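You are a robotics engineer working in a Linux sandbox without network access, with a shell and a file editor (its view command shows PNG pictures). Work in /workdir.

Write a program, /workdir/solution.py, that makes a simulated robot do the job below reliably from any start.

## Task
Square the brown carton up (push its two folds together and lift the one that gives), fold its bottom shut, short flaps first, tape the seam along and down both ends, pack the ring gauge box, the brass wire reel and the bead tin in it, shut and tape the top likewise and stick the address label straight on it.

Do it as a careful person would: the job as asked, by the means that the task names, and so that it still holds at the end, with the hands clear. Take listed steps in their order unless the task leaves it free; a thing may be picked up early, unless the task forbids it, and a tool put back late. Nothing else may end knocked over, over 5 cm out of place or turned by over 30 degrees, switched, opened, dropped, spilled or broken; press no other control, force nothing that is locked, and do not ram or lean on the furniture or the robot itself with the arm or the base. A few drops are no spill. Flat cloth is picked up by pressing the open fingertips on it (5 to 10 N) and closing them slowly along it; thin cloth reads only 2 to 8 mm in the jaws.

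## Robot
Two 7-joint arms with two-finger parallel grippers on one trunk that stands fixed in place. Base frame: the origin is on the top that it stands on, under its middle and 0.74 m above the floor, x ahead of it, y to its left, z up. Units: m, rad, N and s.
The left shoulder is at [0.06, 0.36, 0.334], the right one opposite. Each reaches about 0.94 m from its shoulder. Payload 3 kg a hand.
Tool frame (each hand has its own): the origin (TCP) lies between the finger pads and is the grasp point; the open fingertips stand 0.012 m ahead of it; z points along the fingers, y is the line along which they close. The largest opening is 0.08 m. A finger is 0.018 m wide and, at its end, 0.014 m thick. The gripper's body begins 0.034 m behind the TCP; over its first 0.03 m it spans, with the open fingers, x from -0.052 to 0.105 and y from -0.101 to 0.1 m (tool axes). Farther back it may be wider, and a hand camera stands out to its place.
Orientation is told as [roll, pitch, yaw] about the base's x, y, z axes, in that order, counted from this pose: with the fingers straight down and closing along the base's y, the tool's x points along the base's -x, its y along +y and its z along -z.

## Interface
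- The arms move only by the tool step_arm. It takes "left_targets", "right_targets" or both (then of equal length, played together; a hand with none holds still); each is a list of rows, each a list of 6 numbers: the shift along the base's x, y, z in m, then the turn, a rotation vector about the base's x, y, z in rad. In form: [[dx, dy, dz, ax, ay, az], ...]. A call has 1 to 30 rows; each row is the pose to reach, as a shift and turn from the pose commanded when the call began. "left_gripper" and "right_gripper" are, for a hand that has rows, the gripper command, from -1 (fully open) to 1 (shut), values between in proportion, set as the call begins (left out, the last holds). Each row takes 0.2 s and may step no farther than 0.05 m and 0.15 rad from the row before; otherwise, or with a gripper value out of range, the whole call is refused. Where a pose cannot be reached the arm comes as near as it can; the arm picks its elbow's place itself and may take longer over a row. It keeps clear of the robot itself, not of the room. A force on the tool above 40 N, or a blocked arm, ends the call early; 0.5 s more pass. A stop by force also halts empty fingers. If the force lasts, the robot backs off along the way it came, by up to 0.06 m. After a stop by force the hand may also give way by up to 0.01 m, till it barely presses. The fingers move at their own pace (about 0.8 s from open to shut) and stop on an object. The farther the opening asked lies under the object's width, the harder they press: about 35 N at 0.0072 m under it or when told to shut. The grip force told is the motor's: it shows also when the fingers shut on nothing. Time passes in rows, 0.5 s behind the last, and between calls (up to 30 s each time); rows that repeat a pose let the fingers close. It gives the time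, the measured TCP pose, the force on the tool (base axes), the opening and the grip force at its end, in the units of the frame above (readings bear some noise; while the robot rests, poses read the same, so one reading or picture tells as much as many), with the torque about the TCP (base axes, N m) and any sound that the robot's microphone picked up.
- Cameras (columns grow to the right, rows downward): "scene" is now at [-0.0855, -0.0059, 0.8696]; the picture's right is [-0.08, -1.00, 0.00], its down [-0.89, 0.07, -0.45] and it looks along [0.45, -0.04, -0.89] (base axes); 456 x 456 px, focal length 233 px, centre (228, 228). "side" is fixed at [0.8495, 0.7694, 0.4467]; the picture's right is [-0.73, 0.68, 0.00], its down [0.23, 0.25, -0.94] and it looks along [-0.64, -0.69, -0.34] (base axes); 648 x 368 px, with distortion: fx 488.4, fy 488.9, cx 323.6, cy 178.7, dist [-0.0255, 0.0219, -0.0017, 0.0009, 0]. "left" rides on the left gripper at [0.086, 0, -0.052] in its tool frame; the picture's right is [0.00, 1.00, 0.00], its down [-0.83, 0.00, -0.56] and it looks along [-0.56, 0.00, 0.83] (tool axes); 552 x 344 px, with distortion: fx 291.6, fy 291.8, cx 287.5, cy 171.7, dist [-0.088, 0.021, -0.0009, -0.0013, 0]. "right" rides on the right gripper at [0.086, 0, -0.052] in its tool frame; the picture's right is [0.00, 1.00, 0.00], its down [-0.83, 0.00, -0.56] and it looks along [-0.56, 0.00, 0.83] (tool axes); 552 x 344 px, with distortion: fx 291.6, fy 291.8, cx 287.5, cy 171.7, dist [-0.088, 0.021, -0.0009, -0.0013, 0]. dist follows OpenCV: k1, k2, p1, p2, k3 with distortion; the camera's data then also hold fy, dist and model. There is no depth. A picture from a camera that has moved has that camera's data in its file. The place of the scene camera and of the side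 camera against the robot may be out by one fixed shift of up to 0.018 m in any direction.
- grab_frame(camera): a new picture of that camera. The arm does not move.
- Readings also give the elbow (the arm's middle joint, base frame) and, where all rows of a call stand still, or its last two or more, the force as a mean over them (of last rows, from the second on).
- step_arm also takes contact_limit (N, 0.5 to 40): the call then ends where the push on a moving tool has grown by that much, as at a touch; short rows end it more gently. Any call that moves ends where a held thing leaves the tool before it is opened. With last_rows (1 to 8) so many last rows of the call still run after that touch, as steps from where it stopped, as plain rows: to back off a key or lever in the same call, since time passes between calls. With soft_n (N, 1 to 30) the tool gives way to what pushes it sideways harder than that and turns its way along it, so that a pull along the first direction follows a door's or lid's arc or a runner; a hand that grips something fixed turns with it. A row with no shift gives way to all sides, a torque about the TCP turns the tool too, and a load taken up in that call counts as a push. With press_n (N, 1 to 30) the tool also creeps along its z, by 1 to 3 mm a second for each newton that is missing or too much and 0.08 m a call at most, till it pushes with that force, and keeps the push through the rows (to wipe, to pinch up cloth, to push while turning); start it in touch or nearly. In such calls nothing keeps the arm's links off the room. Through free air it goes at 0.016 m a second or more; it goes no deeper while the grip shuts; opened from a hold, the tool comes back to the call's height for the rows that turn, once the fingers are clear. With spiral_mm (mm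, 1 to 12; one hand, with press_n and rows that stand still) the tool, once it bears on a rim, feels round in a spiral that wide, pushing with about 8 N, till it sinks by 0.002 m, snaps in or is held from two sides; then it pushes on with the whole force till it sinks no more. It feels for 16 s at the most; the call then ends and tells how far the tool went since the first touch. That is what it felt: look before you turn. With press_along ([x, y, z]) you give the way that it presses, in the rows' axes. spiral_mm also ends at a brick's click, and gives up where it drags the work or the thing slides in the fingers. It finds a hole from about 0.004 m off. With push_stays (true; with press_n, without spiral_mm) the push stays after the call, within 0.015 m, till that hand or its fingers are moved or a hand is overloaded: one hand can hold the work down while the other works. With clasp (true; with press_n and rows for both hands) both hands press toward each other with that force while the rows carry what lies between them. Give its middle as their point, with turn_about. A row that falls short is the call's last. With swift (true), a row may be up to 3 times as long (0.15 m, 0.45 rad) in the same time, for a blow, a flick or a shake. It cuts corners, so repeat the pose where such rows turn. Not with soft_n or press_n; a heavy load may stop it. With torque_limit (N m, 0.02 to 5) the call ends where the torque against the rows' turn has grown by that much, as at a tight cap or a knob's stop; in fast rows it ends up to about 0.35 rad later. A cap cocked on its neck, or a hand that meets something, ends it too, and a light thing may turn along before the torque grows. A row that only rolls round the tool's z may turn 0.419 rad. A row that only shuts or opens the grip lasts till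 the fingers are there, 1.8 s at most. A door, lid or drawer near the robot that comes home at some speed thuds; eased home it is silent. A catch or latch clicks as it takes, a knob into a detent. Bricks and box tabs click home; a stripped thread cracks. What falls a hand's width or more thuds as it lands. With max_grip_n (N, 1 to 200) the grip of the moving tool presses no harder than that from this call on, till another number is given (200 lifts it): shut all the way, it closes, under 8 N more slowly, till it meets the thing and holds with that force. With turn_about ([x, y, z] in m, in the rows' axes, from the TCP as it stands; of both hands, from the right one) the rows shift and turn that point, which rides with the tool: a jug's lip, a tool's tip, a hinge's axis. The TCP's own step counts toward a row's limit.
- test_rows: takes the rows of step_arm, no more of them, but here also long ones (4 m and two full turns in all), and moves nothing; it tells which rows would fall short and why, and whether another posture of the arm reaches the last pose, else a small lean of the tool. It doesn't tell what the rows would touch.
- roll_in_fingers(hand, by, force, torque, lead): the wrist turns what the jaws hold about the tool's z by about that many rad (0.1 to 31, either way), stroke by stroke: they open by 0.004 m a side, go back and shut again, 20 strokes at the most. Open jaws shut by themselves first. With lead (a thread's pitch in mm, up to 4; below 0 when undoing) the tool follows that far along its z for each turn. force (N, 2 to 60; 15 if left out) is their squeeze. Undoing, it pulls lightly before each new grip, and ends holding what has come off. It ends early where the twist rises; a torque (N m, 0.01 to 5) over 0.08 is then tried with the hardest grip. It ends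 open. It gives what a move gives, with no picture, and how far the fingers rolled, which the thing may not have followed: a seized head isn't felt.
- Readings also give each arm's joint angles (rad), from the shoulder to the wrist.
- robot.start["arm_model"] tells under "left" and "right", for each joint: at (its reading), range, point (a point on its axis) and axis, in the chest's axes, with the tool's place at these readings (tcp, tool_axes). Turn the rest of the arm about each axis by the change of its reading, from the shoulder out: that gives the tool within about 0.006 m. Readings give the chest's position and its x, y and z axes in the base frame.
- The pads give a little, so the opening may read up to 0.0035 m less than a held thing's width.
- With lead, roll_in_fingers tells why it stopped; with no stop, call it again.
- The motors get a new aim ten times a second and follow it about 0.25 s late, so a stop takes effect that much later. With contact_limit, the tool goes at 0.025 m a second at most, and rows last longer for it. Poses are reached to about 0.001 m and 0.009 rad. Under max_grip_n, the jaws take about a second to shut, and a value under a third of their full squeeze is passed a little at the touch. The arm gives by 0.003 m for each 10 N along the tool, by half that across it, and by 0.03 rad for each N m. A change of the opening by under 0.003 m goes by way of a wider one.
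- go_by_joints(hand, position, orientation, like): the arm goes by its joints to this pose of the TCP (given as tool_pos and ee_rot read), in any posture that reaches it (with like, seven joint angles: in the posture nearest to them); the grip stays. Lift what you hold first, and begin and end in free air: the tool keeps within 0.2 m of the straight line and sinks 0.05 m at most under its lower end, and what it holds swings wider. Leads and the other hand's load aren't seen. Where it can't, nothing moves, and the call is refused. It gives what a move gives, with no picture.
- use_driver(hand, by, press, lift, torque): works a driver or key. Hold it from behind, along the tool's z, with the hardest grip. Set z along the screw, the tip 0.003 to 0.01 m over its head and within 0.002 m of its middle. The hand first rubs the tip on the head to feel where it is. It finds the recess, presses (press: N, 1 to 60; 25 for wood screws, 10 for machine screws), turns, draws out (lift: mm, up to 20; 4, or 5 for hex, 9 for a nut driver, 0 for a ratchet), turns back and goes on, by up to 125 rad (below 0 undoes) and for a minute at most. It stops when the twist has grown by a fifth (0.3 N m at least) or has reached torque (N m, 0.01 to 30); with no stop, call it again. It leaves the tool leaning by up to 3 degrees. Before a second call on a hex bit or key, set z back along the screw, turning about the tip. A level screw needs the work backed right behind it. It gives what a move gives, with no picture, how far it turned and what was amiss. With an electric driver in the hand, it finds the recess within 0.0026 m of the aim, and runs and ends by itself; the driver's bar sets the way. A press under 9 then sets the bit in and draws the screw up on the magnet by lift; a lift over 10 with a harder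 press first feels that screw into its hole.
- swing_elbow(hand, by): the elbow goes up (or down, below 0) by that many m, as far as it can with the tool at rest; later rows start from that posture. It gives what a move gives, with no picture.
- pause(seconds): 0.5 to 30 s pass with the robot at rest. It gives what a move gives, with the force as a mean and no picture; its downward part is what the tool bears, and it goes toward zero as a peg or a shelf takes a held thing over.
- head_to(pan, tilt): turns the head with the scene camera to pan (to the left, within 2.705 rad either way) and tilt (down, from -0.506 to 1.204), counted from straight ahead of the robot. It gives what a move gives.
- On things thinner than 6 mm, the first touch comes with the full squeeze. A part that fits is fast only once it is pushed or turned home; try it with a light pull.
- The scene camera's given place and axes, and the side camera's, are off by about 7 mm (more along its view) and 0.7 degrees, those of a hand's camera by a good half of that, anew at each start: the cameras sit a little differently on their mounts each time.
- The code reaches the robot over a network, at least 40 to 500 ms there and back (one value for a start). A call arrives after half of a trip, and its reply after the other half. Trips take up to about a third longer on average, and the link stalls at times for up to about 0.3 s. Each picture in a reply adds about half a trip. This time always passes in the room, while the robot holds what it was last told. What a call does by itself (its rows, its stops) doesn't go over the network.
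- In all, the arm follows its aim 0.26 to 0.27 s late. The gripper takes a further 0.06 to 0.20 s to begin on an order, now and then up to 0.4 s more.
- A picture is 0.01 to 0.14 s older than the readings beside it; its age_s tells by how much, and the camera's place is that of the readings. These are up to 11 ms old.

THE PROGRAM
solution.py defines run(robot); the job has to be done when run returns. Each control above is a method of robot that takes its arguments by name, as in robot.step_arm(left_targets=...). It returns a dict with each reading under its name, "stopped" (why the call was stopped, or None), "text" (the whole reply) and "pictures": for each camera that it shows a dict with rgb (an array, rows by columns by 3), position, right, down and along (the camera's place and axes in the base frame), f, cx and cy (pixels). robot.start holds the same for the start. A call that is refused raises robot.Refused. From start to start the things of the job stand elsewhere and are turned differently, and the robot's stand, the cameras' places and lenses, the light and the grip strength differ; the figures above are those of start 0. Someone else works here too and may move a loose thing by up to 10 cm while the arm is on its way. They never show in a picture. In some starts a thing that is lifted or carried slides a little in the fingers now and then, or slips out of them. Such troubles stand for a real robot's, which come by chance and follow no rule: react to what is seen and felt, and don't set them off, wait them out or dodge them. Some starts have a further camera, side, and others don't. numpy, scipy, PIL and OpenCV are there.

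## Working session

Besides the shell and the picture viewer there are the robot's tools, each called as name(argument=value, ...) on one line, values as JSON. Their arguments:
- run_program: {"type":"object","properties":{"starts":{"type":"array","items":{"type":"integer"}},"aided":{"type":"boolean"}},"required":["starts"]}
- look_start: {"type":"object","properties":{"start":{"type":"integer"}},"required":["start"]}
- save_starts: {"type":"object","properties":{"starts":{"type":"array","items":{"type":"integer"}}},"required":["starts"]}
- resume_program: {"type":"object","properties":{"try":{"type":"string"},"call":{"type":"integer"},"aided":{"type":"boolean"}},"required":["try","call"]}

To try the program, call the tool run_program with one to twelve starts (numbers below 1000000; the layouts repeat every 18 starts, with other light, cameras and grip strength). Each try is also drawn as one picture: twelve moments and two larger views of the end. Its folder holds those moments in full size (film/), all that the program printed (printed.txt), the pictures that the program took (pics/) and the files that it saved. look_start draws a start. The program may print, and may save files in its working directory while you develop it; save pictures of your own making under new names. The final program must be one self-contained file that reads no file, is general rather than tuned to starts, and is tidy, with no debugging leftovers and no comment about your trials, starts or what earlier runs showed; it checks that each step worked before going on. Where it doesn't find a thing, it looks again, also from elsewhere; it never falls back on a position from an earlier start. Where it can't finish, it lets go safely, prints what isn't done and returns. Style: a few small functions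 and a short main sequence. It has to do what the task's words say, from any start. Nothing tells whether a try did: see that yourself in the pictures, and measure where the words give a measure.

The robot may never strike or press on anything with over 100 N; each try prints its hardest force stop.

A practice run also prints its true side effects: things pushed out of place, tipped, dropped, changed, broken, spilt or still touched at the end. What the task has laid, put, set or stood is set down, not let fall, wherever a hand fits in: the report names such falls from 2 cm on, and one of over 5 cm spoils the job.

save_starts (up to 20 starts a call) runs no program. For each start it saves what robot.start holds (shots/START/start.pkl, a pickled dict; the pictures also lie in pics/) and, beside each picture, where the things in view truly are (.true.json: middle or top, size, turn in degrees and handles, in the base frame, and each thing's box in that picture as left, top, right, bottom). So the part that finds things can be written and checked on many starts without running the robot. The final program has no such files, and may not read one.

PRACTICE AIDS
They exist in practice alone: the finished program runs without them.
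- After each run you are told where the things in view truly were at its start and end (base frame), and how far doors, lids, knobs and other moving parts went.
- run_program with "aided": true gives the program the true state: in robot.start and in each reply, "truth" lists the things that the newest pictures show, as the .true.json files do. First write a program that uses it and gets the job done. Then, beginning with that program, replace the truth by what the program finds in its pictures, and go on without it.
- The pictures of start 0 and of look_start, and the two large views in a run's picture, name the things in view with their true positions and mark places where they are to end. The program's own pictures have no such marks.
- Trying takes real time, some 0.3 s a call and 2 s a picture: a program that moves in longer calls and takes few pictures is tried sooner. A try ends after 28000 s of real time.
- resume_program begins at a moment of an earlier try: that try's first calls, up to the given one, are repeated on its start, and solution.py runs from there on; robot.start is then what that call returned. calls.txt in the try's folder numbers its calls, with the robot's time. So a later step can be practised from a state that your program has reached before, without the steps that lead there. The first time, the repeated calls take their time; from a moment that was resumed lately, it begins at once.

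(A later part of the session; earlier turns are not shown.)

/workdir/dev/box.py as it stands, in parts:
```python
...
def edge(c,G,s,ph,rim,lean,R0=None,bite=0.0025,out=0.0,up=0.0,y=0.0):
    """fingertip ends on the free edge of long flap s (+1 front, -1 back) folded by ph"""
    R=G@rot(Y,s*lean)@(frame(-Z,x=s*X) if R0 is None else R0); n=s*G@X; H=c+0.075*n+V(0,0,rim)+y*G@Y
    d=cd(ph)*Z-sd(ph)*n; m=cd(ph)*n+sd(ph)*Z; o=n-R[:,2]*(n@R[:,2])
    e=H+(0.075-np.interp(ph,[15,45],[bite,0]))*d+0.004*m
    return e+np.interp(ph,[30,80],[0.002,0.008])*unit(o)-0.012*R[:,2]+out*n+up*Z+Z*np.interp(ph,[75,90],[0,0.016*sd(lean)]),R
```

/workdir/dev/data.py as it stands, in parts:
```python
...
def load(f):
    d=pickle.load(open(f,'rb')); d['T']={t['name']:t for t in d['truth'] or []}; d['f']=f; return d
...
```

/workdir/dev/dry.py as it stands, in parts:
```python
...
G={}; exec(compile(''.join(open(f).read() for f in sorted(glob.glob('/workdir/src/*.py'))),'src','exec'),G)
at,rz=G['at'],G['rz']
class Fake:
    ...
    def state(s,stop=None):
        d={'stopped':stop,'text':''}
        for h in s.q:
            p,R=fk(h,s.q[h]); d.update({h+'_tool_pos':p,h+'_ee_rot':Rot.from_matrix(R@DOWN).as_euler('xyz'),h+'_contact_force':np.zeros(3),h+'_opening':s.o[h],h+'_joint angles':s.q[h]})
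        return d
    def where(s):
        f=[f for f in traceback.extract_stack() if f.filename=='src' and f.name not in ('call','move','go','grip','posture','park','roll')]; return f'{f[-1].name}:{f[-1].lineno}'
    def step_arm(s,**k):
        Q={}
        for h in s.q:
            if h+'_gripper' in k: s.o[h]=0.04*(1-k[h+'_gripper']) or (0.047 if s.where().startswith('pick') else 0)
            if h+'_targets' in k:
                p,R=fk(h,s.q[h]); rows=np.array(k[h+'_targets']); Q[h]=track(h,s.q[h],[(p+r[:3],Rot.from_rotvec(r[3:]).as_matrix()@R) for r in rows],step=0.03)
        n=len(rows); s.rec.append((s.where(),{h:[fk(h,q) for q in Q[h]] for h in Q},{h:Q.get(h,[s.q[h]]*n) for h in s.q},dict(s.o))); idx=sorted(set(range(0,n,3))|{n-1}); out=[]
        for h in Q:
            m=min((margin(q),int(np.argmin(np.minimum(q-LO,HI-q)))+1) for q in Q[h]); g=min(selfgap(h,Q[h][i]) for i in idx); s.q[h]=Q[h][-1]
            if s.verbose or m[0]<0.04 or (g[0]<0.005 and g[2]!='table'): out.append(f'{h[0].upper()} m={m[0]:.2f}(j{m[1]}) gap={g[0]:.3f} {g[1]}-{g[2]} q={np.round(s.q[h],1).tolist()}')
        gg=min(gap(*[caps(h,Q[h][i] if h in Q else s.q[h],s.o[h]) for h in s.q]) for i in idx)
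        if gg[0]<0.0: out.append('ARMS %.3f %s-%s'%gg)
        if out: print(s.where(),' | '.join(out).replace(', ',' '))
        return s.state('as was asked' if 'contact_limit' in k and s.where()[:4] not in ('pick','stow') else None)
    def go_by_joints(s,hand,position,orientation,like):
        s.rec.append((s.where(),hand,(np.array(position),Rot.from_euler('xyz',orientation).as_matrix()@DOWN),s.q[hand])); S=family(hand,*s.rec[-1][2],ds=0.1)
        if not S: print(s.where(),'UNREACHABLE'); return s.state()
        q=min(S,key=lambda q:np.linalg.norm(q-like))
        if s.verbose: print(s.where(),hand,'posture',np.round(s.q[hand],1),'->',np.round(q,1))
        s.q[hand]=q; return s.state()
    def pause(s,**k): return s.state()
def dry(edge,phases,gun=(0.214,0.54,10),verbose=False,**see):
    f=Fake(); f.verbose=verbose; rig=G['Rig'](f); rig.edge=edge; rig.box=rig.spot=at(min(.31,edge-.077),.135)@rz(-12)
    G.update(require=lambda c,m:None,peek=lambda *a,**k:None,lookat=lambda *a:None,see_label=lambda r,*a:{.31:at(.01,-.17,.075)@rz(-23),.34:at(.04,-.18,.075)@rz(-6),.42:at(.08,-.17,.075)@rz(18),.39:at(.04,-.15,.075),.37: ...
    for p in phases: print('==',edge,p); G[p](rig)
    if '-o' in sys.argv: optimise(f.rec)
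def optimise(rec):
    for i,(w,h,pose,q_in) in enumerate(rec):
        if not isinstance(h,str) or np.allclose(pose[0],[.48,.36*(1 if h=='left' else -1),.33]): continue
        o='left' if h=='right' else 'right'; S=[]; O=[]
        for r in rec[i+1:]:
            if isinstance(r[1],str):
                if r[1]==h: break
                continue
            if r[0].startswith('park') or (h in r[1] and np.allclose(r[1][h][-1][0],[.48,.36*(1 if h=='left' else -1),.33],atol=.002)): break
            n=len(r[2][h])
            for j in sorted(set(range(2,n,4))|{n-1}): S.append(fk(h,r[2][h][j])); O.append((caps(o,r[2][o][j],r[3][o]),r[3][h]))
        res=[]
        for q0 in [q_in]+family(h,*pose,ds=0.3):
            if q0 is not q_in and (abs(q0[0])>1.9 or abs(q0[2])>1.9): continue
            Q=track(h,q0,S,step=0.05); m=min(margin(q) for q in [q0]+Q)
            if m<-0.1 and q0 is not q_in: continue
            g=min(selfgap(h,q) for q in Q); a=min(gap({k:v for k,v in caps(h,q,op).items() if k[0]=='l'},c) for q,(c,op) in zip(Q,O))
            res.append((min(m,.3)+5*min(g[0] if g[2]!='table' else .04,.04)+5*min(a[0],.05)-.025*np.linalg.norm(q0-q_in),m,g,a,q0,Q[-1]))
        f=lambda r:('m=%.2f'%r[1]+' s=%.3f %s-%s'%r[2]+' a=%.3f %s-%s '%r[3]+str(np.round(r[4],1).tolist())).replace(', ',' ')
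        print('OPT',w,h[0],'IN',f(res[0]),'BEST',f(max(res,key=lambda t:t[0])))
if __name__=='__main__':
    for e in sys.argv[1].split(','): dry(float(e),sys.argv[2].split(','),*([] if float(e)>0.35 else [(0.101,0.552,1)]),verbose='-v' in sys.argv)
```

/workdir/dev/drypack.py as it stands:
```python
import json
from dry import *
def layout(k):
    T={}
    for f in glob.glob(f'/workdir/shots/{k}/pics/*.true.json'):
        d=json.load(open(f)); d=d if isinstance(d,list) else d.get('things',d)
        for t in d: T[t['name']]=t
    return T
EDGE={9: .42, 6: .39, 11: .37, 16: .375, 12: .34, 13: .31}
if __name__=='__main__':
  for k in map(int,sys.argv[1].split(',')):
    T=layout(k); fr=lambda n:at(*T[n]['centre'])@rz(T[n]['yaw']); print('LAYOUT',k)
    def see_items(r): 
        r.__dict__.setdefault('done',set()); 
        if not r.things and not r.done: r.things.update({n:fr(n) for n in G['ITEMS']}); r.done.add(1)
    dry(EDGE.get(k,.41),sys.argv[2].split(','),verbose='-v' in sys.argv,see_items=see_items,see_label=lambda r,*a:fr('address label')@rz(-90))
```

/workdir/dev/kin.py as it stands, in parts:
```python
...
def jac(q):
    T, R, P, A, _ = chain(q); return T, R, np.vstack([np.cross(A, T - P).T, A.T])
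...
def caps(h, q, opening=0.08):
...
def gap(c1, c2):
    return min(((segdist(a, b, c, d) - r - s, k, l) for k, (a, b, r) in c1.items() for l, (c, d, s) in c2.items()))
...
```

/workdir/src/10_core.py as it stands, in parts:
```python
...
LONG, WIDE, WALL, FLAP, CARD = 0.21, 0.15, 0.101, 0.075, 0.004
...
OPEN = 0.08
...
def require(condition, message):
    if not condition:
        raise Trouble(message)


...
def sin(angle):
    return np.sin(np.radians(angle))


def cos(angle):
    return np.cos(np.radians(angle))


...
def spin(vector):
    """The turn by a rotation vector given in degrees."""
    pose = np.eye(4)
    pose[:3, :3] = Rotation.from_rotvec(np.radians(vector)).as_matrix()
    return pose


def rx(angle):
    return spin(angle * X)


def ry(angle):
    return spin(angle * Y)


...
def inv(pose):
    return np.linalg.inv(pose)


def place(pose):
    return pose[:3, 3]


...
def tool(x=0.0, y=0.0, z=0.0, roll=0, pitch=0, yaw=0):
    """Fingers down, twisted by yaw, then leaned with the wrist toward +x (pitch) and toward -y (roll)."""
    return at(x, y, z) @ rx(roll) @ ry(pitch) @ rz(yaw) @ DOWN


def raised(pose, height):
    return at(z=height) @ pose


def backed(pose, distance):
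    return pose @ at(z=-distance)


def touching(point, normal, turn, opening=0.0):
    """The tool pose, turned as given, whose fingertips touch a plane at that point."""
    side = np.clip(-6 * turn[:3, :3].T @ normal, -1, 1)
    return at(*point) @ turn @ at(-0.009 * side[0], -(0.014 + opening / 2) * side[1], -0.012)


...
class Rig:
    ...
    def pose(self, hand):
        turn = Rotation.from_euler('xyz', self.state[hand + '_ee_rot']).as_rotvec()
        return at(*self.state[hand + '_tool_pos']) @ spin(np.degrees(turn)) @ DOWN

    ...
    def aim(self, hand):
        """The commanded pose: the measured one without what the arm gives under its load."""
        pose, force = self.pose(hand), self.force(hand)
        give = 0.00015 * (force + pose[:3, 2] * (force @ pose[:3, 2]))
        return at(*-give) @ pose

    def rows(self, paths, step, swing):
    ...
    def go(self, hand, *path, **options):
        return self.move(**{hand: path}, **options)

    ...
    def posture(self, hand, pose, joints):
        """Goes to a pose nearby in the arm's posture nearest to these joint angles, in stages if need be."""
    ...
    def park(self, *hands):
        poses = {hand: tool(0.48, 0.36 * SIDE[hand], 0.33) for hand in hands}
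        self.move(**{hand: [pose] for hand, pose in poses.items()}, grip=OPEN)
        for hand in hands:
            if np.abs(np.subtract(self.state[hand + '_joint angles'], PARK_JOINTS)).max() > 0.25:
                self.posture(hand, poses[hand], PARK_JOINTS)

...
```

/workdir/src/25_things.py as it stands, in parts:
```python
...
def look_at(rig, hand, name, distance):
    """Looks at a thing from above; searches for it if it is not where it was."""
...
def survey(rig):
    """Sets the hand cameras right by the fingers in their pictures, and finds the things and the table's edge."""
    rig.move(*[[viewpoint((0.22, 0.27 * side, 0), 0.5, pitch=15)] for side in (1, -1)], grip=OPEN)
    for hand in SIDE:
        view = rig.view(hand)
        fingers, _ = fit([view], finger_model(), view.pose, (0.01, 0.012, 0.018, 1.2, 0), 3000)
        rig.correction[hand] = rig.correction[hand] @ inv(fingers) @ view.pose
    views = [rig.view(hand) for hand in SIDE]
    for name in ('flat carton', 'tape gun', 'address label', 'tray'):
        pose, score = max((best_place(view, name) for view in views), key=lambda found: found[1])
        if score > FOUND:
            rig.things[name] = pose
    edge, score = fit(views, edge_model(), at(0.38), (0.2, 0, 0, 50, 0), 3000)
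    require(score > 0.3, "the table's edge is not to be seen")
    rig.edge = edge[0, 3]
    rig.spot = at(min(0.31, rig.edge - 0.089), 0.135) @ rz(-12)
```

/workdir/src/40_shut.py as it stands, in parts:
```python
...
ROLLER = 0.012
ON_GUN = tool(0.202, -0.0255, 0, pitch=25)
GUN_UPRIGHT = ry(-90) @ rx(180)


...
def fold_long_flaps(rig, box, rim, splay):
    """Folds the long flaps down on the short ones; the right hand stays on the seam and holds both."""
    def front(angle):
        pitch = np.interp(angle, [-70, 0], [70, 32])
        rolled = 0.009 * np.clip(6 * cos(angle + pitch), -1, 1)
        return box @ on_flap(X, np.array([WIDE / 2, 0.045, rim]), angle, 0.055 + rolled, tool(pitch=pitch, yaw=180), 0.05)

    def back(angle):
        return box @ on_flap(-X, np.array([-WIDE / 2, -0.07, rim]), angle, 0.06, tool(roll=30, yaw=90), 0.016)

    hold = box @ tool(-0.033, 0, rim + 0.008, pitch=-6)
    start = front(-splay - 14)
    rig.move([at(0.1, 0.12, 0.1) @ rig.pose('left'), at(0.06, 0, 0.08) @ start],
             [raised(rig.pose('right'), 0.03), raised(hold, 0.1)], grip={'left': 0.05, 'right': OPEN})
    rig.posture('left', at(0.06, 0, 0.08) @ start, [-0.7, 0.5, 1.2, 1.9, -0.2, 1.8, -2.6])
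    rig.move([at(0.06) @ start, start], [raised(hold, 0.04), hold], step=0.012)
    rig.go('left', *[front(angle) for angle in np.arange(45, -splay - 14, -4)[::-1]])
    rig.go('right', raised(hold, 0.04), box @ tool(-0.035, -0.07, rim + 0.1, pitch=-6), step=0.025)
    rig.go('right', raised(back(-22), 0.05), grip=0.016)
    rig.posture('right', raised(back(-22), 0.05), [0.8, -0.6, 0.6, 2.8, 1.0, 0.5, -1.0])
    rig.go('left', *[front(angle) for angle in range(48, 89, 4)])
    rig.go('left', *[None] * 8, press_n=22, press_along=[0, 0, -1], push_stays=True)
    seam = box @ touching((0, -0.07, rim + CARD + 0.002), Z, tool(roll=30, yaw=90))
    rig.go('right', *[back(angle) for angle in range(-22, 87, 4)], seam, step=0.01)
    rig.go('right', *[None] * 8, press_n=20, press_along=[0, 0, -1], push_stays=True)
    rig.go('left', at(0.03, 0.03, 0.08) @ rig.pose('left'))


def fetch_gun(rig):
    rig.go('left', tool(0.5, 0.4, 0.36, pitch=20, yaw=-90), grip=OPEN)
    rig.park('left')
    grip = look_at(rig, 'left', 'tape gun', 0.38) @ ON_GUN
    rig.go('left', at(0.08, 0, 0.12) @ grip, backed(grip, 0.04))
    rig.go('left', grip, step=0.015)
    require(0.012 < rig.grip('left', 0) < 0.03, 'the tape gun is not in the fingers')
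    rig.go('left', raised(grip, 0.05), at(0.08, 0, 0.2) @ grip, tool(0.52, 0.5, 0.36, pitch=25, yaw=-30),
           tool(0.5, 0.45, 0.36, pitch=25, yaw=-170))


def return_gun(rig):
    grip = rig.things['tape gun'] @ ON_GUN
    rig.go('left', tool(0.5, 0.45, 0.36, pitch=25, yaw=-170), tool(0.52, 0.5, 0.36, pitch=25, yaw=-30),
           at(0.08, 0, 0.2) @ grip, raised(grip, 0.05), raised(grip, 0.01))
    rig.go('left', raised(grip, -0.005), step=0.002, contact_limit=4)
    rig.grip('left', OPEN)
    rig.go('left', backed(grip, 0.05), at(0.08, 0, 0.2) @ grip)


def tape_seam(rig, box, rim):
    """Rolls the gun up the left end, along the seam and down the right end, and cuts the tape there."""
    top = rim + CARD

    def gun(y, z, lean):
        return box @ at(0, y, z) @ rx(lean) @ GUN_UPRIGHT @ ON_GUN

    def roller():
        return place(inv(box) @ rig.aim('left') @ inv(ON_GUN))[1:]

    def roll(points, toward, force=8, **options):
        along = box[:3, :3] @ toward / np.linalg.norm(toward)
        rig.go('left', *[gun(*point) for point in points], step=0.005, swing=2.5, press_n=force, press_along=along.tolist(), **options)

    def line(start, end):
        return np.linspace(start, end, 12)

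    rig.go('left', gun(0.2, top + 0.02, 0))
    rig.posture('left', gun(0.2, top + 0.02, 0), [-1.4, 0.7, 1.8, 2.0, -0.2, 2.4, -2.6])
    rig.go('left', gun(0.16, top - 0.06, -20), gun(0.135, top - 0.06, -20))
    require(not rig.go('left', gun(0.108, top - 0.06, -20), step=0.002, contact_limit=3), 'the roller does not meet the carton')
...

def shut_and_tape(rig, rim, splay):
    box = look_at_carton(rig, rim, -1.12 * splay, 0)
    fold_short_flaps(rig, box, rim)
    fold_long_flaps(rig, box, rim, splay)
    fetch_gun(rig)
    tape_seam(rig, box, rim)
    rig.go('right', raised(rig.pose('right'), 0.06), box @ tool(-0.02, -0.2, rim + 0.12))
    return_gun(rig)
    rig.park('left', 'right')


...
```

```bash
cd /workdir; cp -r src /tmp/src_041; python - <<'E'
import re
s=open('dev/dry.py').read()
a=s.index('def dry('); b=s.index('def optimise')
s=s[:a]+'''import json
def layout(k):
    T={}
    for f in glob.glob(f'/workdir/shots/{k}/pics/*.true.json'):
        d=json.load(open(f)); d=d if isinstance(d,list) else d.get('things',d)
        for t in d: T[t['name']]=t
    return T
EDGE={11:.372,12:.372,16:.372,13:.322}
GUN={0:(0.0675,0.559,10),2:(0.062,0.641,-10),6:(0.016,0.56,10),11:(0.037,0.641,-9.5),12:(0.016,0.56,10),16:(0.037,0.641,-9.5),13:(-0.04,0.595,1)}
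def dry(k,phases,verbose=False):
    f=Fake(); f.verbose=verbose; rig=G['Rig'](f); T=layout(k); fr=lambda n:at(*T[n]['centre'])@rz(T[n]['yaw'])
    G['Rig'].view=lambda s,h:None
    g=GUN.get(k,GUN[0]); known={'tape gun':at(*g[:2],.029)@rz(g[2]),'address label':fr('address label')@rz(-90),**{n:fr(n) for n in G['ITEMS']}}
    known['tray']=at(*np.mean([known[n][:3,3] for n in G['ITEMS']],axis=0)); c=T.get('brown carton',{'centre':[.25,.135],'yaw':90})
    known['flat carton']=at(*c['centre'][:2])@rz(c['yaw']-90)@at(0,-.105); rig.things=dict(known); rig.packed=set()
    def glance(rig,view,name,reach=0):
        if name!='flat carton': rig.things[name]=known[name]
        return True
    G.update(require=lambda c,m:None,glance=glance,fit=lambda v,m,guess,*a:(guess,1.0),tape_share=lambda *a:1.0)
    G['settle'](rig,at(EDGE.get(k,.422))); rig.box=rig.spot
    for p in phases: print('==',k,p); G[p](rig)
    if '-o' in sys.argv: optimise(f.rec)
'''+s[b:]
s=s[:s.index("if __name__")]+'''if __name__=='__main__':
    for e in sys.argv[1].split(','): dry(int(e),sys.argv[2].split(','),verbose='-v' in sys.argv)
'''
s=s.replace("if gg[0]<0.0: out.append('ARMS %.3f %s-%s'%gg)","""if gg[0]<0.0: out.append('ARMS %.3f %s-%s'%gg)
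        gl=min(gap(*[{k:v for k,v in caps(h,Q[h][i] if h in Q else s.q[h],s.o[h]).items() if k[0]=='l'} for h in s.q]) for i in idx)
        if gl[0]<0.035: out.append('LINKS %.3f %s-%s'%gl)
        for h in Q:
            sv=min(np.linalg.svd(jac(Q[h][i])[2]*np.array([1,1,1,.3,.3,.3])[:,None])[1][-1] for i in idx)
            if sv<0.035: out.append(f'{h[0].upper()} SING {sv:.3f} q={np.round(s.q[h],1).tolist()}')""")
s=s.replace("        if s.verbose: print(s.where(),hand,'posture'","        if s.verbose or (q[1]*s.q[hand][1]<0 and abs(q[0]-s.q[hand][0])>0.8 and like is not G['PARK_JOINTS'] and 'park' not in ''.join(f.name for f in traceback.extract_stack())): print(s.where(),hand,'posture'")
open('dev/dry.py','w').write(s)
s=open('src/25_things.py').read()
s=s.replace('''    rig.edge = edge[0, 3]
    rig.spot = at(min(0.31, rig.edge - 0.089), 0.135) @ rz(-12)
''','''    settle(rig, edge)


def settle(rig, edge):
    rig.edge = edge[0, 3]
    rig.spot = at(min(0.31, rig.edge - 0.089), 0.135) @ rz(-12)
''')
open('src/25_things.py','w').write(s)
E
cd dev; time python dry.py 13,11,0 square_up,shut_bottom,turn_over,pack,shut_top,stick_label 2>&1 | cut -c1-200
```

```text
== 13 square_up
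== 13 shut_bottom
fold_short_flaps:610 L m=0.02(j4) gap=0.051 cam-l1 q=[0.1 -0.6 0.1 3.0 0.7 1.3 -0.5]
fold_short_flaps:610 L m=0.01(j4) gap=0.051 l5b-l2 q=[0.0 -0.5 0.0 2.7 0.5 1.5 -0.5]
fold_long_flaps:636 R m=0.26(j4) gap=-0.001 l6-pole q=[0.6 -0.2 0.9 2.7 1.2 0.0 -1.1] | R SING 0.030 q=[0.6 -0.2 0.9 2.7 1.2 0.0 -1.1]
fold_long_flaps:636 R SING 0.027 q=[0.6 -0.1 0.8 2.7 1.4 0.0 -1.3]
fold_long_flaps:637 R SING 0.028 q=[0.6 -0.1 0.8 2.7 1.4 0.0 -1.3]
fetch_gun:648 L m=0.03(j4) gap=0.064 hand-base q=[-0.0 -0.0 -0.2 2.0 -0.1 1.6 -2.6]
tape_seam:679 left posture [ 0.1 -0.3 -0.   2.3 -0.1  2.3 -3.2] -> [-1.7  0.9  2.   2.3 -0.1  2.4 -2.4]
hold_back_flap:706 R m=0.27(j4) gap=-0.013 l5b-pole q=[-0.3 -1.0 1.7 2.3 0.6 0.9 1.3]
hold_back_flap:708 R m=0.70(j2) gap=-0.013 l5b-pole q=[-0.3 -1.0 1.7 2.3 0.6 0.9 1.3]
tape_seam:693 LINKS 0.025 l2-l7 | L SING 0.025 q=[0.1 0.6 1.1 1.8 0.3 2.0 -1.5]
tape_seam:693 LINKS 0.027 l2-l7
tape_seam:694 LINKS 0.034 l2-l7
tape_seam:698 LINKS 0.025 l2-l7
tape_seam:699 LINKS 0.026 l2-l7
tape_seam:700 LINKS 0.025 l2-l7
shut_and_tape:717 R m=0.29(j4) gap=-0.009 l5b-pole q=[0.4 -1.0 0.8 2.8 0.7 1.3 0.9]
return_gun:654 L m=-0.02(j4) gap=0.048 l6-l2 q=[-2.9 -0.3 2.0 3.0 -0.3 0.3 -0.6]
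return_gun:656 L m=-0.18(j1) gap=0.054 l6-l2 q=[-3.0 -0.3 2.2 3.0 -0.2 0.3 -0.6]
return_gun:657 L m=-0.18(j1) gap=0.064 hand-base q=[-3.0 -0.3 2.2 3.0 -0.2 0.3 -0.6]
return_gun:658 L m=0.03(j4) gap=0.052 l6-l2 q=[-1.4 -0.6 0.8 2.8 0.1 1.1 -0.9] | L SING 0.032 q=[-1.4 -0.6 0.8 2.8 0.1 1.1 -0.9]
== 13 turn_over
== 13 pack
== 13 shut_top
fold_short_flaps:610 L m=0.00(j4) gap=0.039 l5b-l2 q=[0.4 -0.3 -0.0 3.0 0.8 1.0 -0.7]
fold_short_flaps:610 L m=0.00(j4) gap=0.039 l5b-l2 q=[0.2 -0.4 -0.1 2.8 0.5 1.3 -0.5]
fold_long_flaps:628 R m=0.03(j7) gap=0.089 box-l5b q=[0.5 0.4 0.8 2.3 -0.7 0.7 2.0]
fold_long_flaps:629 LINKS 0.027 l7-l6
fold_long_flaps:629 LINKS 0.025 l7-l6
fold_long_flaps:631 R SING 0.034 q=[1.0 -0.2 0.6 2.9 0.4 -0.1 -0.2]
fold_long_flaps:636 R m=0.18(j4) gap=-0.007 l6-pole q=[1.0 0.1 0.3 2.8 -0.0 -0.3 -0.1] | R SING 0.009 q=[1.0 0.1 0.3 2.8 -0.0 -0.3 -0.1]
fetch_gun:648 L m=0.03(j4) gap=0.064 hand-base q=[-0.0 -0.0 -0.2 2.0 -0.1 1.6 -2.6]
tape_seam:679 left posture [ 0.1 -0.2 -0.   2.4 -0.1  2.1 -3.2] -> [-1.6  0.8  1.9  2.4 -0.2  2.2 -2.5]
hold_back_flap:706 R m=-0.07(j7) gap=0.034 l6-pole q=[-0.7 -0.5 2.2 2.3 -0.2 0.6 1.9] | R SING 0.009 q=[-0.7 -0.5 2.2 2.3 -0.2 0.6 1.9]
tape_seam:691 LINKS 0.034 l2-l7
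tape_seam:693 LINKS 0.016 l2-l7
tape_seam:693 LINKS 0.016 l2-l7
tape_seam:694 LINKS 0.021 l2-l7
tape_seam:696 LINKS 0.022 l2-l7
tape_seam:698 LINKS 0.016 l2-l7
tape_seam:699 LINKS 0.016 l2-l7
tape_seam:700 LINKS 0.016 l2-l7
shut_and_tape:717 R m=-0.12(j7) gap=0.053 l6-pole q=[-1.0 0.9 2.1 2.8 -0.9 1.1 2.1]
return_gun:654 L m=-0.02(j1) gap=0.048 l6-l2 q=[-2.9 -0.3 2.0 3.0 -0.3 0.3 -0.6]
return_gun:656 L m=-0.19(j1) gap=0.054 l6-l2 q=[-3.0 -0.3 2.2 3.0 -0.2 0.3 -0.6]
return_gun:657 L m=-0.19(j1) gap=0.064 hand-base q=[-3.0 -0.3 2.2 3.0 -0.2 0.3 -0.6]
return_gun:658 L m=0.03(j4) gap=0.052 l6-l2 q=[-1.4 -0.6 0.8 2.8 0.1 1.1 -0.9] | L SING 0.032 q=[-1.4 -0.6 0.8 2.8 0.1 1.1 -0.9]
== 13 stick_label
== 11 square_up
== 11 shut_bottom
fold_long_flaps:636 R SING 0.033 q=[0.6 -0.1 0.7 2.7 1.2 0.1 -1.2]
fold_long_flaps:636 R SING 0.031 q=[0.6 -0.0 0.7 2.6 1.3 0.1 -1.3]
fold_long_flaps:637 R SING 0.033 q=[0.6 -0.0 0.7 2.6 1.3 0.1 -1.3]
tape_seam:679 left posture [ 0.1 -0.1 -0.   2.2 -0.1  2.3 -3.3] -> [-1.5  0.8  1.9  2.1 -0.2  2.4 -2.5]
tape_seam:693 LINKS 0.035 l2-l7
tape_seam:700 LINKS 0.035 l2-l7
== 11 turn_over
== 11 pack
pick:860 R m=0.03(j4) gap=0.036 hand-base q=[0.3 -0.5 -0.0 2.9 0.5 1.3 0.6]
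== 11 shut_top
fold_long_flaps:625 LINKS 0.027 l4-l7
fold_long_flaps:631 R SING 0.025 q=[1.3 -0.2 0.2 2.8 0.4 -0.1 -0.3]
fold_long_flaps:636 R m=0.28(j4) gap=-0.032 l6-pole q=[1.5 0.2 -0.1 2.5 2.1 0.0 -2.1] | R SING 0.006 q=[1.5 0.2 -0.1 2.5 2.1 0.0 -2.1]
fold_long_flaps:636 R SING 0.030 q=[1.4 0.2 -0.1 2.5 2.0 0.1 -2.1]
tape_seam:679 left posture [ 0.1 -0.1 -0.   2.3 -0.1  2.1 -3.2] -> [-1.5  0.7  1.7  2.2 -0.3  2.2 -2.6]
hold_back_flap:706 R m=-0.20(j7) gap=0.077 hand-l5b q=[1.3 0.3 0.0 2.2 -0.9 0.8 2.3] | R SING 0.026 q=[1.3 0.3 0.0 2.2 -0.9 0.8 2.3]
hold_back_flap:708 R m=-0.18(j7) gap=0.088 box-l5b q=[1.3 0.3 0.0 2.2 -0.9 0.8 2.3]
tape_seam:691 LINKS 0.024 l2-l7
tape_seam:693 LINKS 0.019 l2-l7
tape_seam:693 LINKS 0.017 l4-l5b
tape_seam:694 LINKS 0.002 l4-l5b
tape_seam:696 ARMS -0.014 l4-l5b | LINKS -0.014 l4-l5b
tape_seam:698 ARMS -0.014 l4-l5b | LINKS -0.014 l4-l5b
tape_seam:699 LINKS 0.021 l2-l7
tape_seam:700 LINKS 0.020 l2-l7
shut_and_tape:717 R m=-0.13(j7) gap=0.085 hand-l5b q=[1.3 -0.5 -0.2 2.8 -0.1 0.8 1.4]
return_gun:654 L SING 0.032 q=[-2.8 -0.3 2.2 2.9 -0.1 0.4 -0.7]
return_gun:656 L m=-0.06(j1) gap=0.091 cam-l5b q=[-2.9 -0.4 2.3 2.9 -0.1 0.3 -0.7]
return_gun:657 L m=-0.06(j1) gap=0.091 cam-l5b q=[-2.9 -0.4 2.3 2.9 -0.1 0.3 -0.7]
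== 11 stick_label
== 0 square_up
== 0 shut_bottom
fold_long_flaps:636 R SING 0.034 q=[0.6 -0.0 0.6 2.6 1.2 0.1 -1.3]
tape_seam:679 left posture [ 0.1 -0.1 -0.   2.1 -0.1  2.3 -3.3] -> [-1.4  0.7  1.8  2.  -0.2  2.4 -2.6]
tape_seam:694 LINKS 0.029 l3-l7
tape_seam:696 LINKS 0.026 l3-l7
tape_seam:698 LINKS 0.026 l3-l7
== 0 turn_over
== 0 pack
== 0 shut_top
fold_long_flaps:625 LINKS 0.015 l4-l7
fold_long_flaps:631 R SING 0.022 q=[1.2 -0.1 0.3 2.8 0.8 -0.0 -0.7]
fold_long_flaps:636 R m=0.31(j4) gap=0.005 l6-pole q=[0.7 0.2 0.6 2.4 2.3 -0.1 -2.4] | R SING 0.007 q=[0.7 0.2 0.6 2.4 2.3 -0.1 -2.4]
fold_long_flaps:636 R SING 0.023 q=[0.6 0.3 0.6 2.4 2.1 -0.1 -2.4]
fold_long_flaps:637 R SING 0.023 q=[0.6 0.3 0.6 2.4 2.1 -0.1 -2.4]
tape_seam:679 left posture [ 0.1 -0.  -0.   2.2 -0.1  2.1 -3.2] -> [-1.4  0.7  1.6  2.1 -0.3  2.2 -2.6]
hold_back_flap:706 R m=-0.70(j6) gap=0.061 l5b-pole q=[1.0 0.9 0.7 1.6 1.9 -1.3 -0.7] | ARMS -0.003 l2-l6 | LINKS -0.003 l2-l6 | R SING 0.016 q=[1.0 0.9 0.7 1.6 1.9 -1.3 -0.7]
hold_back_flap:708 R m=-0.68(j6) gap=0.086 l5b-pole q=[1.0 0.9 0.7 1.6 1.9 -1.3 -0.7] | ARMS -0.003 l2-l6 | LINKS -0.003 l2-l6
tape_seam:691 ARMS -0.020 l2-l6 | LINKS -0.020 l2-l6
tape_seam:691 ARMS -0.026 l2-l6 | LINKS -0.026 l2-l6
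tape_seam:693 ARMS -0.027 l2-l6 | LINKS -0.027 l2-l6
tape_seam:693 ARMS -0.015 l2-l6 | LINKS -0.015 l2-l6
tape_seam:694 ARMS -0.004 l2-l6 | LINKS -0.004 l2-l6
tape_seam:696 ARMS -0.001 l2-l6 | LINKS -0.001 l2-l6
tape_seam:698 ARMS -0.020 l2-l6 | LINKS -0.020 l2-l6
tape_seam:699 ARMS -0.020 l2-l6 | LINKS -0.020 l2-l6
tape_seam:700 ARMS -0.026 l2-l6 | LINKS -0.026 l2-l6
shut_and_tape:717 R m=-0.74(j6) gap=0.086 l5b-pole q=[-0.2 0.3 1.4 2.3 2.7 -0.9 -1.5] | ARMS -0.029 l2-l6 | LINKS -0.029 l2-l6
return_gun:656 L m=0.01(j1) gap=0.091 cam-l5b q=[-2.9 -0.4 2.3 2.7 0.3 0.5 -0.7]
return_gun:657 L m=0.01(j1) gap=0.091 cam-l5b q=[-2.9 -0.4 2.3 2.7 0.3 0.5 -0.7]
shut_and_tape:719 R m=-0.73(j6) gap=0.077 hand-l5b q=[-1.2 0.7 1.6 2.0 2.4 -1.3 -2.4]
== 0 stick_label
real	0m29.537s
user	0m29.501s
sys	0m0.084s
```

```bash
cd /workdir; python - <<'E'
s=open('src/40_shut.py').read()
s=s.replace("ON_GUN = tool(0.202, -0.0255, 0, pitch=25)","ON_GUN = tool(0.183, -0.0255, 0, pitch=25)\nON_ROLLER = at(0, -0.0067) @ ON_GUN")
s=s.replace("np.array([WIDE / 2, 0.045, rim]), angle, 0.055 + rolled","np.array([WIDE / 2, 0.055, rim]), angle, 0.055 + rolled")
s=s.replace("np.array([-WIDE / 2, -0.07, rim]), angle, 0.06, tool(roll=30, yaw=90), 0.016)","np.array([-WIDE / 2, -0.08, rim]), angle, 0.06, crosswise, 0.016)")
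s=s.replace("    hold = box @ tool(-0.033","    crosswise = tool(roll=5, yaw=90)\n    hold = box @ tool(-0.033")
s=s.replace("touching((0, -0.07, rim + CARD + 0.002), Z, tool(roll=30, yaw=90))","touching((0, -0.08, rim + CARD + 0.002), Z, crosswise)")
a=s.index("def fetch_gun"); b=s.index("def shut_and_tape")
s=s[:a]+'''def fetch_gun(rig):
    rig.go('left', tool(0.5, 0.4, 0.36, pitch=20, yaw=-90), grip=OPEN)
    rig.park('left')
    grip = look_at(rig, 'left', 'tape gun', 0.38) @ ON_GUN
    rig.go('left', at(0.08, 0, 0.12) @ grip, backed(grip, 0.04))
    rig.go('left', grip, step=0.015)
    require(0.012 < rig.grip('left', 0) < 0.03, 'the tape gun is not in the fingers')
    rig.go('left', raised(grip, 0.05), at(0.1, 0, 0.16) @ grip, GUN_CARRIED)
    rig.posture('left', GUN_CARRIED, [-1.3, 0.7, 1.2, 1.9, -0.6, 1.5, -0.5])


def return_gun(rig):
    grip = rig.things['tape gun'] @ ON_GUN
    rig.go('left', tool(0.5, 0.45, 0.33, pitch=25, yaw=-170), GUN_CARRIED)
    rig.posture('left', GUN_CARRIED, [0, 0.3, -0.3, 1.9, 0, 1.4, -0.8])
    rig.go('left', at(0.1, 0, 0.16) @ grip, raised(grip, 0.05), raised(grip, 0.01))
    rig.go('left', raised(grip, -0.005), step=0.002, contact_limit=4)
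    rig.grip('left', OPEN)
    rig.go('left', backed(grip, 0.05), at(0.1, 0, 0.16) @ grip)


def tape_seam(rig, box, rim):
    """Rolls the gun up the left end, along the seam and down the right end, and cuts the tape there."""
    top = rim + 0.002
    level = top + ROLLER

    def gun(y, z, lean):
        return box @ at(0, y, z) @ rx(lean) @ GUN_UPRIGHT @ ON_ROLLER

    def roller():
        return place(inv(box) @ rig.aim('left') @ inv(ON_ROLLER))[1:]

    def roll(points, toward, force=8, **options):
        along = box[:3, :3] @ toward
        rig.go('left', *[gun(*point) for point in points], step=0.005, swing=2.5, press_n=force, press_along=along.tolist(), **options)
        return roller()

    def line(start, end):
        return np.linspace(start, end, 12)

    rig.go('left', tool(0.5, 0.45, 0.33, pitch=25, yaw=-170), gun(0.2, top + 0.02, -10), gun(0.17, top - 0.06, -36), gun(0.14, top - 0.06, -36))
    require(not rig.go('left', gun(0.105, top - 0.06, -36), step=0.002, contact_limit=3), 'the roller does not meet the carton')
    y, z = roller()
    near, far = y - ROLLER + 0.002, y - ROLLER - LONG - 2 * CARD
    roll([(y, z, -36)] * 5 + [(y, top - 0.002, -36)], -Y)
    rig.go('left', *[gun(near + 0.013 * cos(a), top + 0.015 * sin(a), -36) for a in range(10, 111, 20)], step=0.004)
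    y, z = roll([(near - 0.005, level + 0.002, -36)] * 6, -Z)
    roll(line((y, z, -36), (0.045, z, -15)), -Z, 10, push_stays=True)
    hold_back_flap(rig, box, top)
    y, z = roller()
    y, z = roll(line((y, z, -15), (-0.03, z, 20)), -Z)
    roll(line((y, z, 20), (far + 0.003, z, 55)), -Z)
    rig.go('left', *[gun(far - 0.015 * sin(a), top + 0.013 * cos(a), 55) for a in range(10, 111, 20)], step=0.004)
    y, z = roller()
    y, z = roll([(y, z, 55)] * 6 + [(y, top - 0.066, 55)], Y)
    roll(line((y, z, 55), (y, z, 25)), Y)
    rig.go('left', gun(-0.16, z, 25), step=0.01)
    rig.go('left', gun(-0.17, top + 0.05, 25), at(0.12) @ gun(-0.1, top + 0.06, 10), at(0.1) @ gun(0.2, top + 0.04, 0))


def hold_back_flap(rig, box, top):
    """Takes the right hand off the seam, out of the gun's way, and holds the carton down by its back flap."""
    hold = box @ touching((-0.06, -0.04, top + 0.005), Z, tool(pitch=-32))
    rig.go('right', at(0, -0.02, 0.04) @ rig.pose('right'), box @ tool(-0.05, -0.1, top + 0.06),
           box @ tool(-0.075, -0.08, top + 0.05, pitch=-32), raised(hold, 0.02), hold, grip=OPEN)
    rig.go('right', *[None] * 10, press_n=20, press_along=[0, 0, -1], push_stays=True)


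'''+s[b:]
s=s.replace("GUN_UPRIGHT = ry(-90) @ rx(180)","GUN_UPRIGHT = ry(-90) @ rx(180)\nGUN_CARRIED = tool(0.55, 0.5, 0.22, pitch=25, yaw=-20)")
open('src/40_shut.py','w').write(s)
s=open('src/10_core.py').read()
s=s.replace('''        return at(*-give) @ pose
''','''        return at(*(place(pose) - give)) @ spin(-1.7 * np.array(self.state[hand + '_torque'])) @ at(*-place(pose)) @ pose
''')
open('src/10_core.py','w').write(s)
s=open('dev/dry.py').read()
s=s.replace("h+'_contact_force':np.zeros(3),","h+'_contact_force':np.zeros(3),h+'_torque':np.zeros(3),")
s=s.replace("            res.append((min(m,.3)+","            sv=min(np.linalg.svd(jac(q)[2]*np.array([1,1,1,.3,.3,.3])[:,None])[1][-1] for q in Q)\n            res.append((5*min(sv,.06)+min(m,.3)+").replace("m,g,a,q0,Q[-1]))","m,g,a,q0,sv))").replace("'m=%.2f'%r[1]+","'m=%.2f sv=%.3f'%(r[1],r[5])+")
open('dev/dry.py','w').write(s)
E
cd dev; (time python dry.py 13,11,0 shut_bottom -o > /tmp/a.txt 2>&1 &  python dry.py 13,11,0 shut_top -o > /tmp/b.txt 2>&1; wait); cut -c1-250 /tmp/a.txt /tmp/b.txt
```

```text
== 13 shut_bottom
fold_short_flaps:612 L m=0.02(j4) gap=0.051 cam-l1 q=[0.2 -0.6 0.1 3.0 0.7 1.3 -0.5]
fold_short_flaps:612 L m=0.01(j4) gap=0.050 l5b-l2 q=[0.1 -0.5 0.0 2.7 0.5 1.5 -0.5]
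fold_long_flaps:639 ARMS -0.002 hand-hand
fold_long_flaps:640 ARMS -0.002 hand-hand
fetch_gun:648 L m=0.04(j4) gap=0.064 hand-base q=[-0.5 -0.0 -0.5 3.0 -0.8 0.6 -0.3]
fetch_gun:651 L m=0.00(j4) gap=0.051 hand-base q=[-0.1 0.3 -0.2 2.0 -0.1 1.3 -0.6]
hold_back_flap:707 R m=0.42(j4) gap=-0.028 l6-pole q=[-0.1 -1.0 1.6 2.4 0.6 0.9 1.2]
hold_back_flap:709 R m=0.65(j4) gap=-0.003 l6-pole q=[-0.1 -1.0 1.6 2.4 0.6 0.9 1.2]
shut_and_tape:718 R m=0.29(j4) gap=-0.001 l6-pole q=[0.4 -1.0 0.8 2.8 0.7 1.3 0.9]
return_gun:659 L m=0.00(j4) gap=0.051 hand-base q=[-0.4 0.1 -0.7 3.0 -0.9 0.4 -0.2]
return_gun:662 L m=0.04(j4) gap=0.058 hand-base q=[-0.2 -0.4 -0.5 2.8 -0.5 1.1 -0.3]
OPT fold_long_flaps:630 l IN m=0.31 sv=0.149 s=0.077 hand-l5b a=0.053 l6-l7 [0.4 0.0 0.0 2.1 0.1 1.7 -2.9] BEST m=0.31 sv=0.149 s=0.077 hand-l5b a=0.053 l6-l7 [0.4 0.0 0.0 2.1 0.1 1.7 -2.9]
OPT fold_long_flaps:635 r IN m=0.26 sv=0.088 s=-0.005 l6-pole a=0.035 l7-hand [0.8 -0.4 0.7 2.5 0.3 0.9 -0.1] BEST m=0.24 sv=0.079 s=0.018 l6-pole a=0.035 l7-hand [0.9 -0.4 0.5 2.5 0.2 0.8 -0.0]
OPT fetch_gun:652 l IN m=-0.21 sv=0.116 s=0.063 hand-l5b a=0.063 l2-l7 [-0.1 0.3 -0.2 2.0 -0.1 1.3 -0.6] BEST m=0.29 sv=0.098 s=0.049 hand-l5b a=0.061 l2-hand [-1.3 0.6 1.2 1.9 -0.6 1.5 -0.2]
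OPT return_gun:658 l IN m=-0.25 sv=0.058 s=0.051 hand-base a=0.218 l2-hand [-1.3 0.6 1.2 1.9 -0.6 1.5 -0.2] BEST m=0.02 sv=0.112 s=0.051 hand-base a=0.228 l2-hand [-1.4 1.0 1.5 1.9 -0.9 1.7 0.0]
== 11 shut_bottom
fold_long_flaps:639 ARMS -0.002 hand-hand
fold_long_flaps:640 ARMS -0.002 hand-hand
OPT fold_long_flaps:630 l IN m=0.45 sv=0.143 s=0.077 hand-l5b a=0.036 l6-l6 [0.2 0.1 0.2 1.9 0.1 1.8 -3.0] BEST m=0.45 sv=0.079 s=0.077 hand-l5b a=0.055 l7-l6 [-0.8 0.5 1.4 1.9 -0.2 1.8 -2.6]
OPT fold_long_flaps:635 r IN m=0.31 sv=0.085 s=0.042 l6-pole a=0.035 l7-hand [0.6 -0.4 0.7 2.5 0.3 0.9 -0.2] BEST m=0.31 sv=0.085 s=0.042 l6-pole a=0.035 l7-hand [0.6 -0.4 0.7 2.5 0.3 0.9 -0.2]
OPT fetch_gun:652 l IN m=-0.21 sv=0.103 s=0.058 hand-l5b a=0.051 l4-l7 [-0.1 0.3 -0.2 2.0 -0.1 1.3 -0.6] BEST m=0.53 sv=0.087 s=0.054 hand-l5b a=0.069 l2-l7 [-1.2 0.5 1.1 2.0 -0.5 1.4 -0.3]
OPT return_gun:658 l IN m=0.18 sv=0.051 s=0.085 l6-l2 a=0.264 l2-hand [-1.3 0.7 1.3 1.9 -0.6 1.5 -0.1] BEST m=0.21 sv=0.123 s=0.091 hand-l5b a=0.268 l2-hand [-1.4 1.0 1.5 1.9 -0.9 1.7 0.0]
== 0 shut_bottom
fold_long_flaps:639 ARMS -0.002 hand-hand
fold_long_flaps:640 ARMS -0.002 hand-hand
OPT fold_long_flaps:630 l IN m=0.52 sv=0.135 s=0.077 hand-l5b a=0.043 l6-l6 [0.1 0.2 0.3 1.8 0.1 1.8 -3.0] BEST m=0.52 sv=0.135 s=0.077 hand-l5b a=0.043 l6-l6 [0.1 0.2 0.3 1.8 0.1 1.8 -3.0]
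OPT fold_long_flaps:635 r IN m=-0.14 sv=0.073 s=0.077 hand-l5b a=0.028 l6-l4 [0.6 -0.3 0.7 2.5 0.3 0.9 -0.3] BEST m=0.34 sv=0.082 s=0.073 l6-pole a=0.035 l7-hand [0.6 -0.4 0.7 2.5 0.3 0.9 -0.3]
OPT fetch_gun:652 l IN m=-0.20 sv=0.093 s=0.054 hand-l5b a=0.026 l4-l7 [-0.1 0.3 -0.2 2.0 -0.1 1.3 -0.6] BEST m=0.53 sv=0.090 s=0.049 hand-l5b a=0.070 l4-l7 [-1.2 0.5 1.1 2.0 -0.5 1.4 -0.3]
OPT return_gun:658 l IN m=0.29 sv=0.033 s=0.087 hand-l5b a=0.290 l2-hand [-1.3 0.7 1.3 1.9 -0.6 1.5 -0.1] BEST m=0.32 sv=0.095 s=0.083 hand-l5b a=0.292 l2-hand [-1.4 0.8 1.4 1.9 -0.7 1.6 -0.1]
== 13 shut_top
fold_short_flaps:612 L m=0.01(j4) gap=0.046 l5b-l2 q=[0.2 -0.3 0.1 3.0 0.9 1.0 -0.7]
fold_short_flaps:612 L m=0.01(j4) gap=0.046 l5b-l2 q=[0.1 -0.3 0.0 2.8 0.6 1.3 -0.6]
fold_long_flaps:631 R m=0.02(j7) gap=0.089 box-l5b q=[0.5 0.4 0.8 2.3 -0.7 0.7 2.1]
fold_long_flaps:632 LINKS 0.033 l7-l6
fold_long_flaps:632 LINKS 0.031 l7-l6
fold_long_flaps:639 R m=0.41(j4) gap=-0.000 l6-pole q=[-0.5 -0.2 1.9 2.6 0.6 0.4 -0.5]
fold_long_flaps:639 ARMS -0.002 hand-hand
fold_long_flaps:640 ARMS -0.002 hand-hand
fetch_gun:648 L m=0.04(j4) gap=0.064 hand-base q=[-0.5 -0.0 -0.5 3.0 -0.8 0.6 -0.3]
fetch_gun:651 L m=0.00(j4) gap=0.051 hand-base q=[-0.1 0.3 -0.2 2.0 -0.1 1.3 -0.6]
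hold_back_flap:707 R m=0.36(j4) gap=-0.032 l6-pole q=[-0.3 -1.0 1.8 2.4 0.7 0.7 1.3] | R SING 0.033 q=[-0.3 -1.0 1.8 2.4 0.7 0.7 1.3]
hold_back_flap:709 R m=0.65(j4) gap=-0.008 l6-pole q=[-0.3 -1.0 1.8 2.4 0.7 0.7 1.3]
shut_and_tape:718 R m=0.18(j4) gap=-0.006 l6-pole q=[0.4 -0.8 0.9 2.9 0.8 1.0 0.9]
return_gun:659 L m=0.00(j4) gap=0.051 hand-base q=[-0.4 0.1 -0.7 3.0 -0.9 0.4 -0.2]
return_gun:662 L m=0.04(j4) gap=0.058 hand-base q=[-0.2 -0.4 -0.5 2.8 -0.5 1.1 -0.3]
OPT fold_long_flaps:630 l IN m=0.28 sv=0.121 s=0.062 l7b-table a=0.011 l6-l6 [0.1 0.7 0.3 1.6 0.1 2.0 -2.9] BEST m=0.32 sv=0.094 s=0.062 l7b-table a=0.031 l7-l6 [-0.5 1.1 1.1 1.6 -0.3 2.1 -2.4]
OPT fold_long_flaps:635 r IN m=0.15 sv=0.053 s=0.003 l6-pole a=0.035 l7-hand [0.7 -0.3 0.8 2.6 0.3 0.6 -0.1] BEST m=0.15 sv=0.053 s=0.003 l6-pole a=0.035 l7-hand [0.7 -0.3 0.8 2.6 0.3 0.6 -0.1]
OPT fetch_gun:652 l IN m=-0.21 sv=0.113 s=0.071 hand-l5b a=0.056 l2-l7 [-0.1 0.3 -0.2 2.0 -0.1 1.3 -0.6] BEST m=0.48 sv=0.097 s=0.066 hand-l5b a=0.056 l2-l7 [-1.2 0.5 1.1 2.0 -0.5 1.4 -0.3]
OPT return_gun:658 l IN m=-0.06 sv=0.069 s=0.051 hand-base a=0.226 l2-hand [-1.3 0.7 1.3 1.9 -0.6 1.5 -0.1] BEST m=0.02 sv=0.112 s=0.051 hand-base a=0.230 l2-hand [-1.4 1.0 1.5 1.9 -0.9 1.7 0.0]
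== 11 shut_top
fold_long_flaps:639 R SING 0.021 q=[-0.8 -0.2 2.1 2.6 0.5 0.4 -0.5]
fold_long_flaps:639 ARMS -0.002 hand-hand
fold_long_flaps:640 ARMS -0.002 hand-hand
hold_back_flap:707 R SING 0.027 q=[-0.4 -0.9 1.9 2.4 0.5 0.6 1.3]
OPT fold_long_flaps:630 l IN m=0.41 sv=0.097 s=0.062 l7b-table a=0.029 l6-l6 [0.1 0.9 0.4 1.4 0.0 2.2 -2.8] BEST m=0.45 sv=0.087 s=0.062 l7b-table a=0.048 l7-l6 [-0.3 1.1 1.0 1.4 -0.3 2.2 -2.5]
OPT fold_long_flaps:635 r IN m=-0.36 sv=0.066 s=0.066 l6-pole a=0.018 l5b-l4 [0.7 -0.2 0.7 2.6 0.2 0.6 -0.1] BEST m=0.20 sv=0.040 s=0.048 l6-pole a=0.035 l7-hand [0.4 -0.3 1.0 2.6 0.4 0.7 -0.2]
OPT fetch_gun:652 l IN m=-0.19 sv=0.101 s=0.068 hand-l5b a=0.057 l2-l7 [-0.1 0.3 -0.2 2.0 -0.1 1.3 -0.6] BEST m=0.47 sv=0.097 s=0.062 hand-l5b a=0.057 l2-l7 [-1.2 0.5 1.1 2.0 -0.5 1.4 -0.3]
OPT return_gun:658 l IN m=0.18 sv=0.051 s=0.086 l6-l2 a=0.266 l2-hand [-1.3 0.7 1.3 1.9 -0.6 1.5 -0.1] BEST m=0.21 sv=0.123 s=0.091 hand-l5b a=0.270 l2-hand [-1.4 1.0 1.5 1.9 -0.9 1.7 0.0]
== 0 shut_top
fold_long_flaps:639 ARMS -0.002 hand-hand
fold_long_flaps:640 ARMS -0.002 hand-hand
hold_back_flap:707 R m=-0.35(j7) gap=0.077 hand-l5b q=[0.4 0.4 1.0 2.3 -1.2 1.0 2.4]
hold_back_flap:709 R m=-0.35(j7) gap=0.087 box-l5b q=[0.4 0.4 1.0 2.3 -1.2 1.0 2.4]
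tape_seam:696 LINKS 0.016 l4-l5b
tape_seam:698 ARMS -0.004 l4-l5b | LINKS -0.004 l4-l5b
tape_seam:699 ARMS -0.004 l4-l5b | LINKS -0.004 l4-l5b
shut_and_tape:718 R m=-0.27(j7) gap=0.077 hand-l5b q=[0.5 -0.5 0.5 2.8 0.3 0.8 1.0]
OPT fold_long_flaps:630 l IN m=0.49 sv=0.079 s=0.062 l7b-table a=0.039 l6-l6 [0.0 1.0 0.5 1.2 -0.0 2.2 -2.8] BEST m=0.41 sv=0.079 s=0.062 l7b-table a=0.057 l7-l6 [-0.2 1.2 1.0 1.2 -0.3 2.3 -2.5]
OPT fold_long_flaps:635 r IN m=-0.29 sv=0.073 s=0.077 hand-l5b a=0.002 l5b-l4 [0.7 -0.2 0.6 2.6 0.2 0.6 -0.2] BEST m=0.30 sv=0.092 s=0.002 l5b-pole a=0.035 l7-hand [-0.0 -0.6 1.4 2.5 0.9 0.9 -0.7]
OPT fetch_gun:652 l IN m=-0.18 sv=0.091 s=0.066 hand-l5b a=-0.044 l4-l5b [-0.1 0.3 -0.2 2.0 -0.1 1.3 -0.6] BEST m=0.46 sv=0.090 s=0.059 hand-l5b a=-0.010 l4-l5b [-1.2 0.5 1.1 2.0 -0.5 1.4 -0.3]
OPT return_gun:658 l IN m=0.29 sv=0.023 s=0.087 hand-l5b a=0.292 l2-hand [-1.3 0.7 1.3 1.9 -0.6 1.5 -0.1] BEST m=0.32 sv=0.095 s=0.083 hand-l5b a=0.294 l2-hand [-1.4 0.8 1.4 1.9 -0.7 1.6 -0.1]
real	0m46.095s
user	0m45.603s
sys	0m0.040s
```

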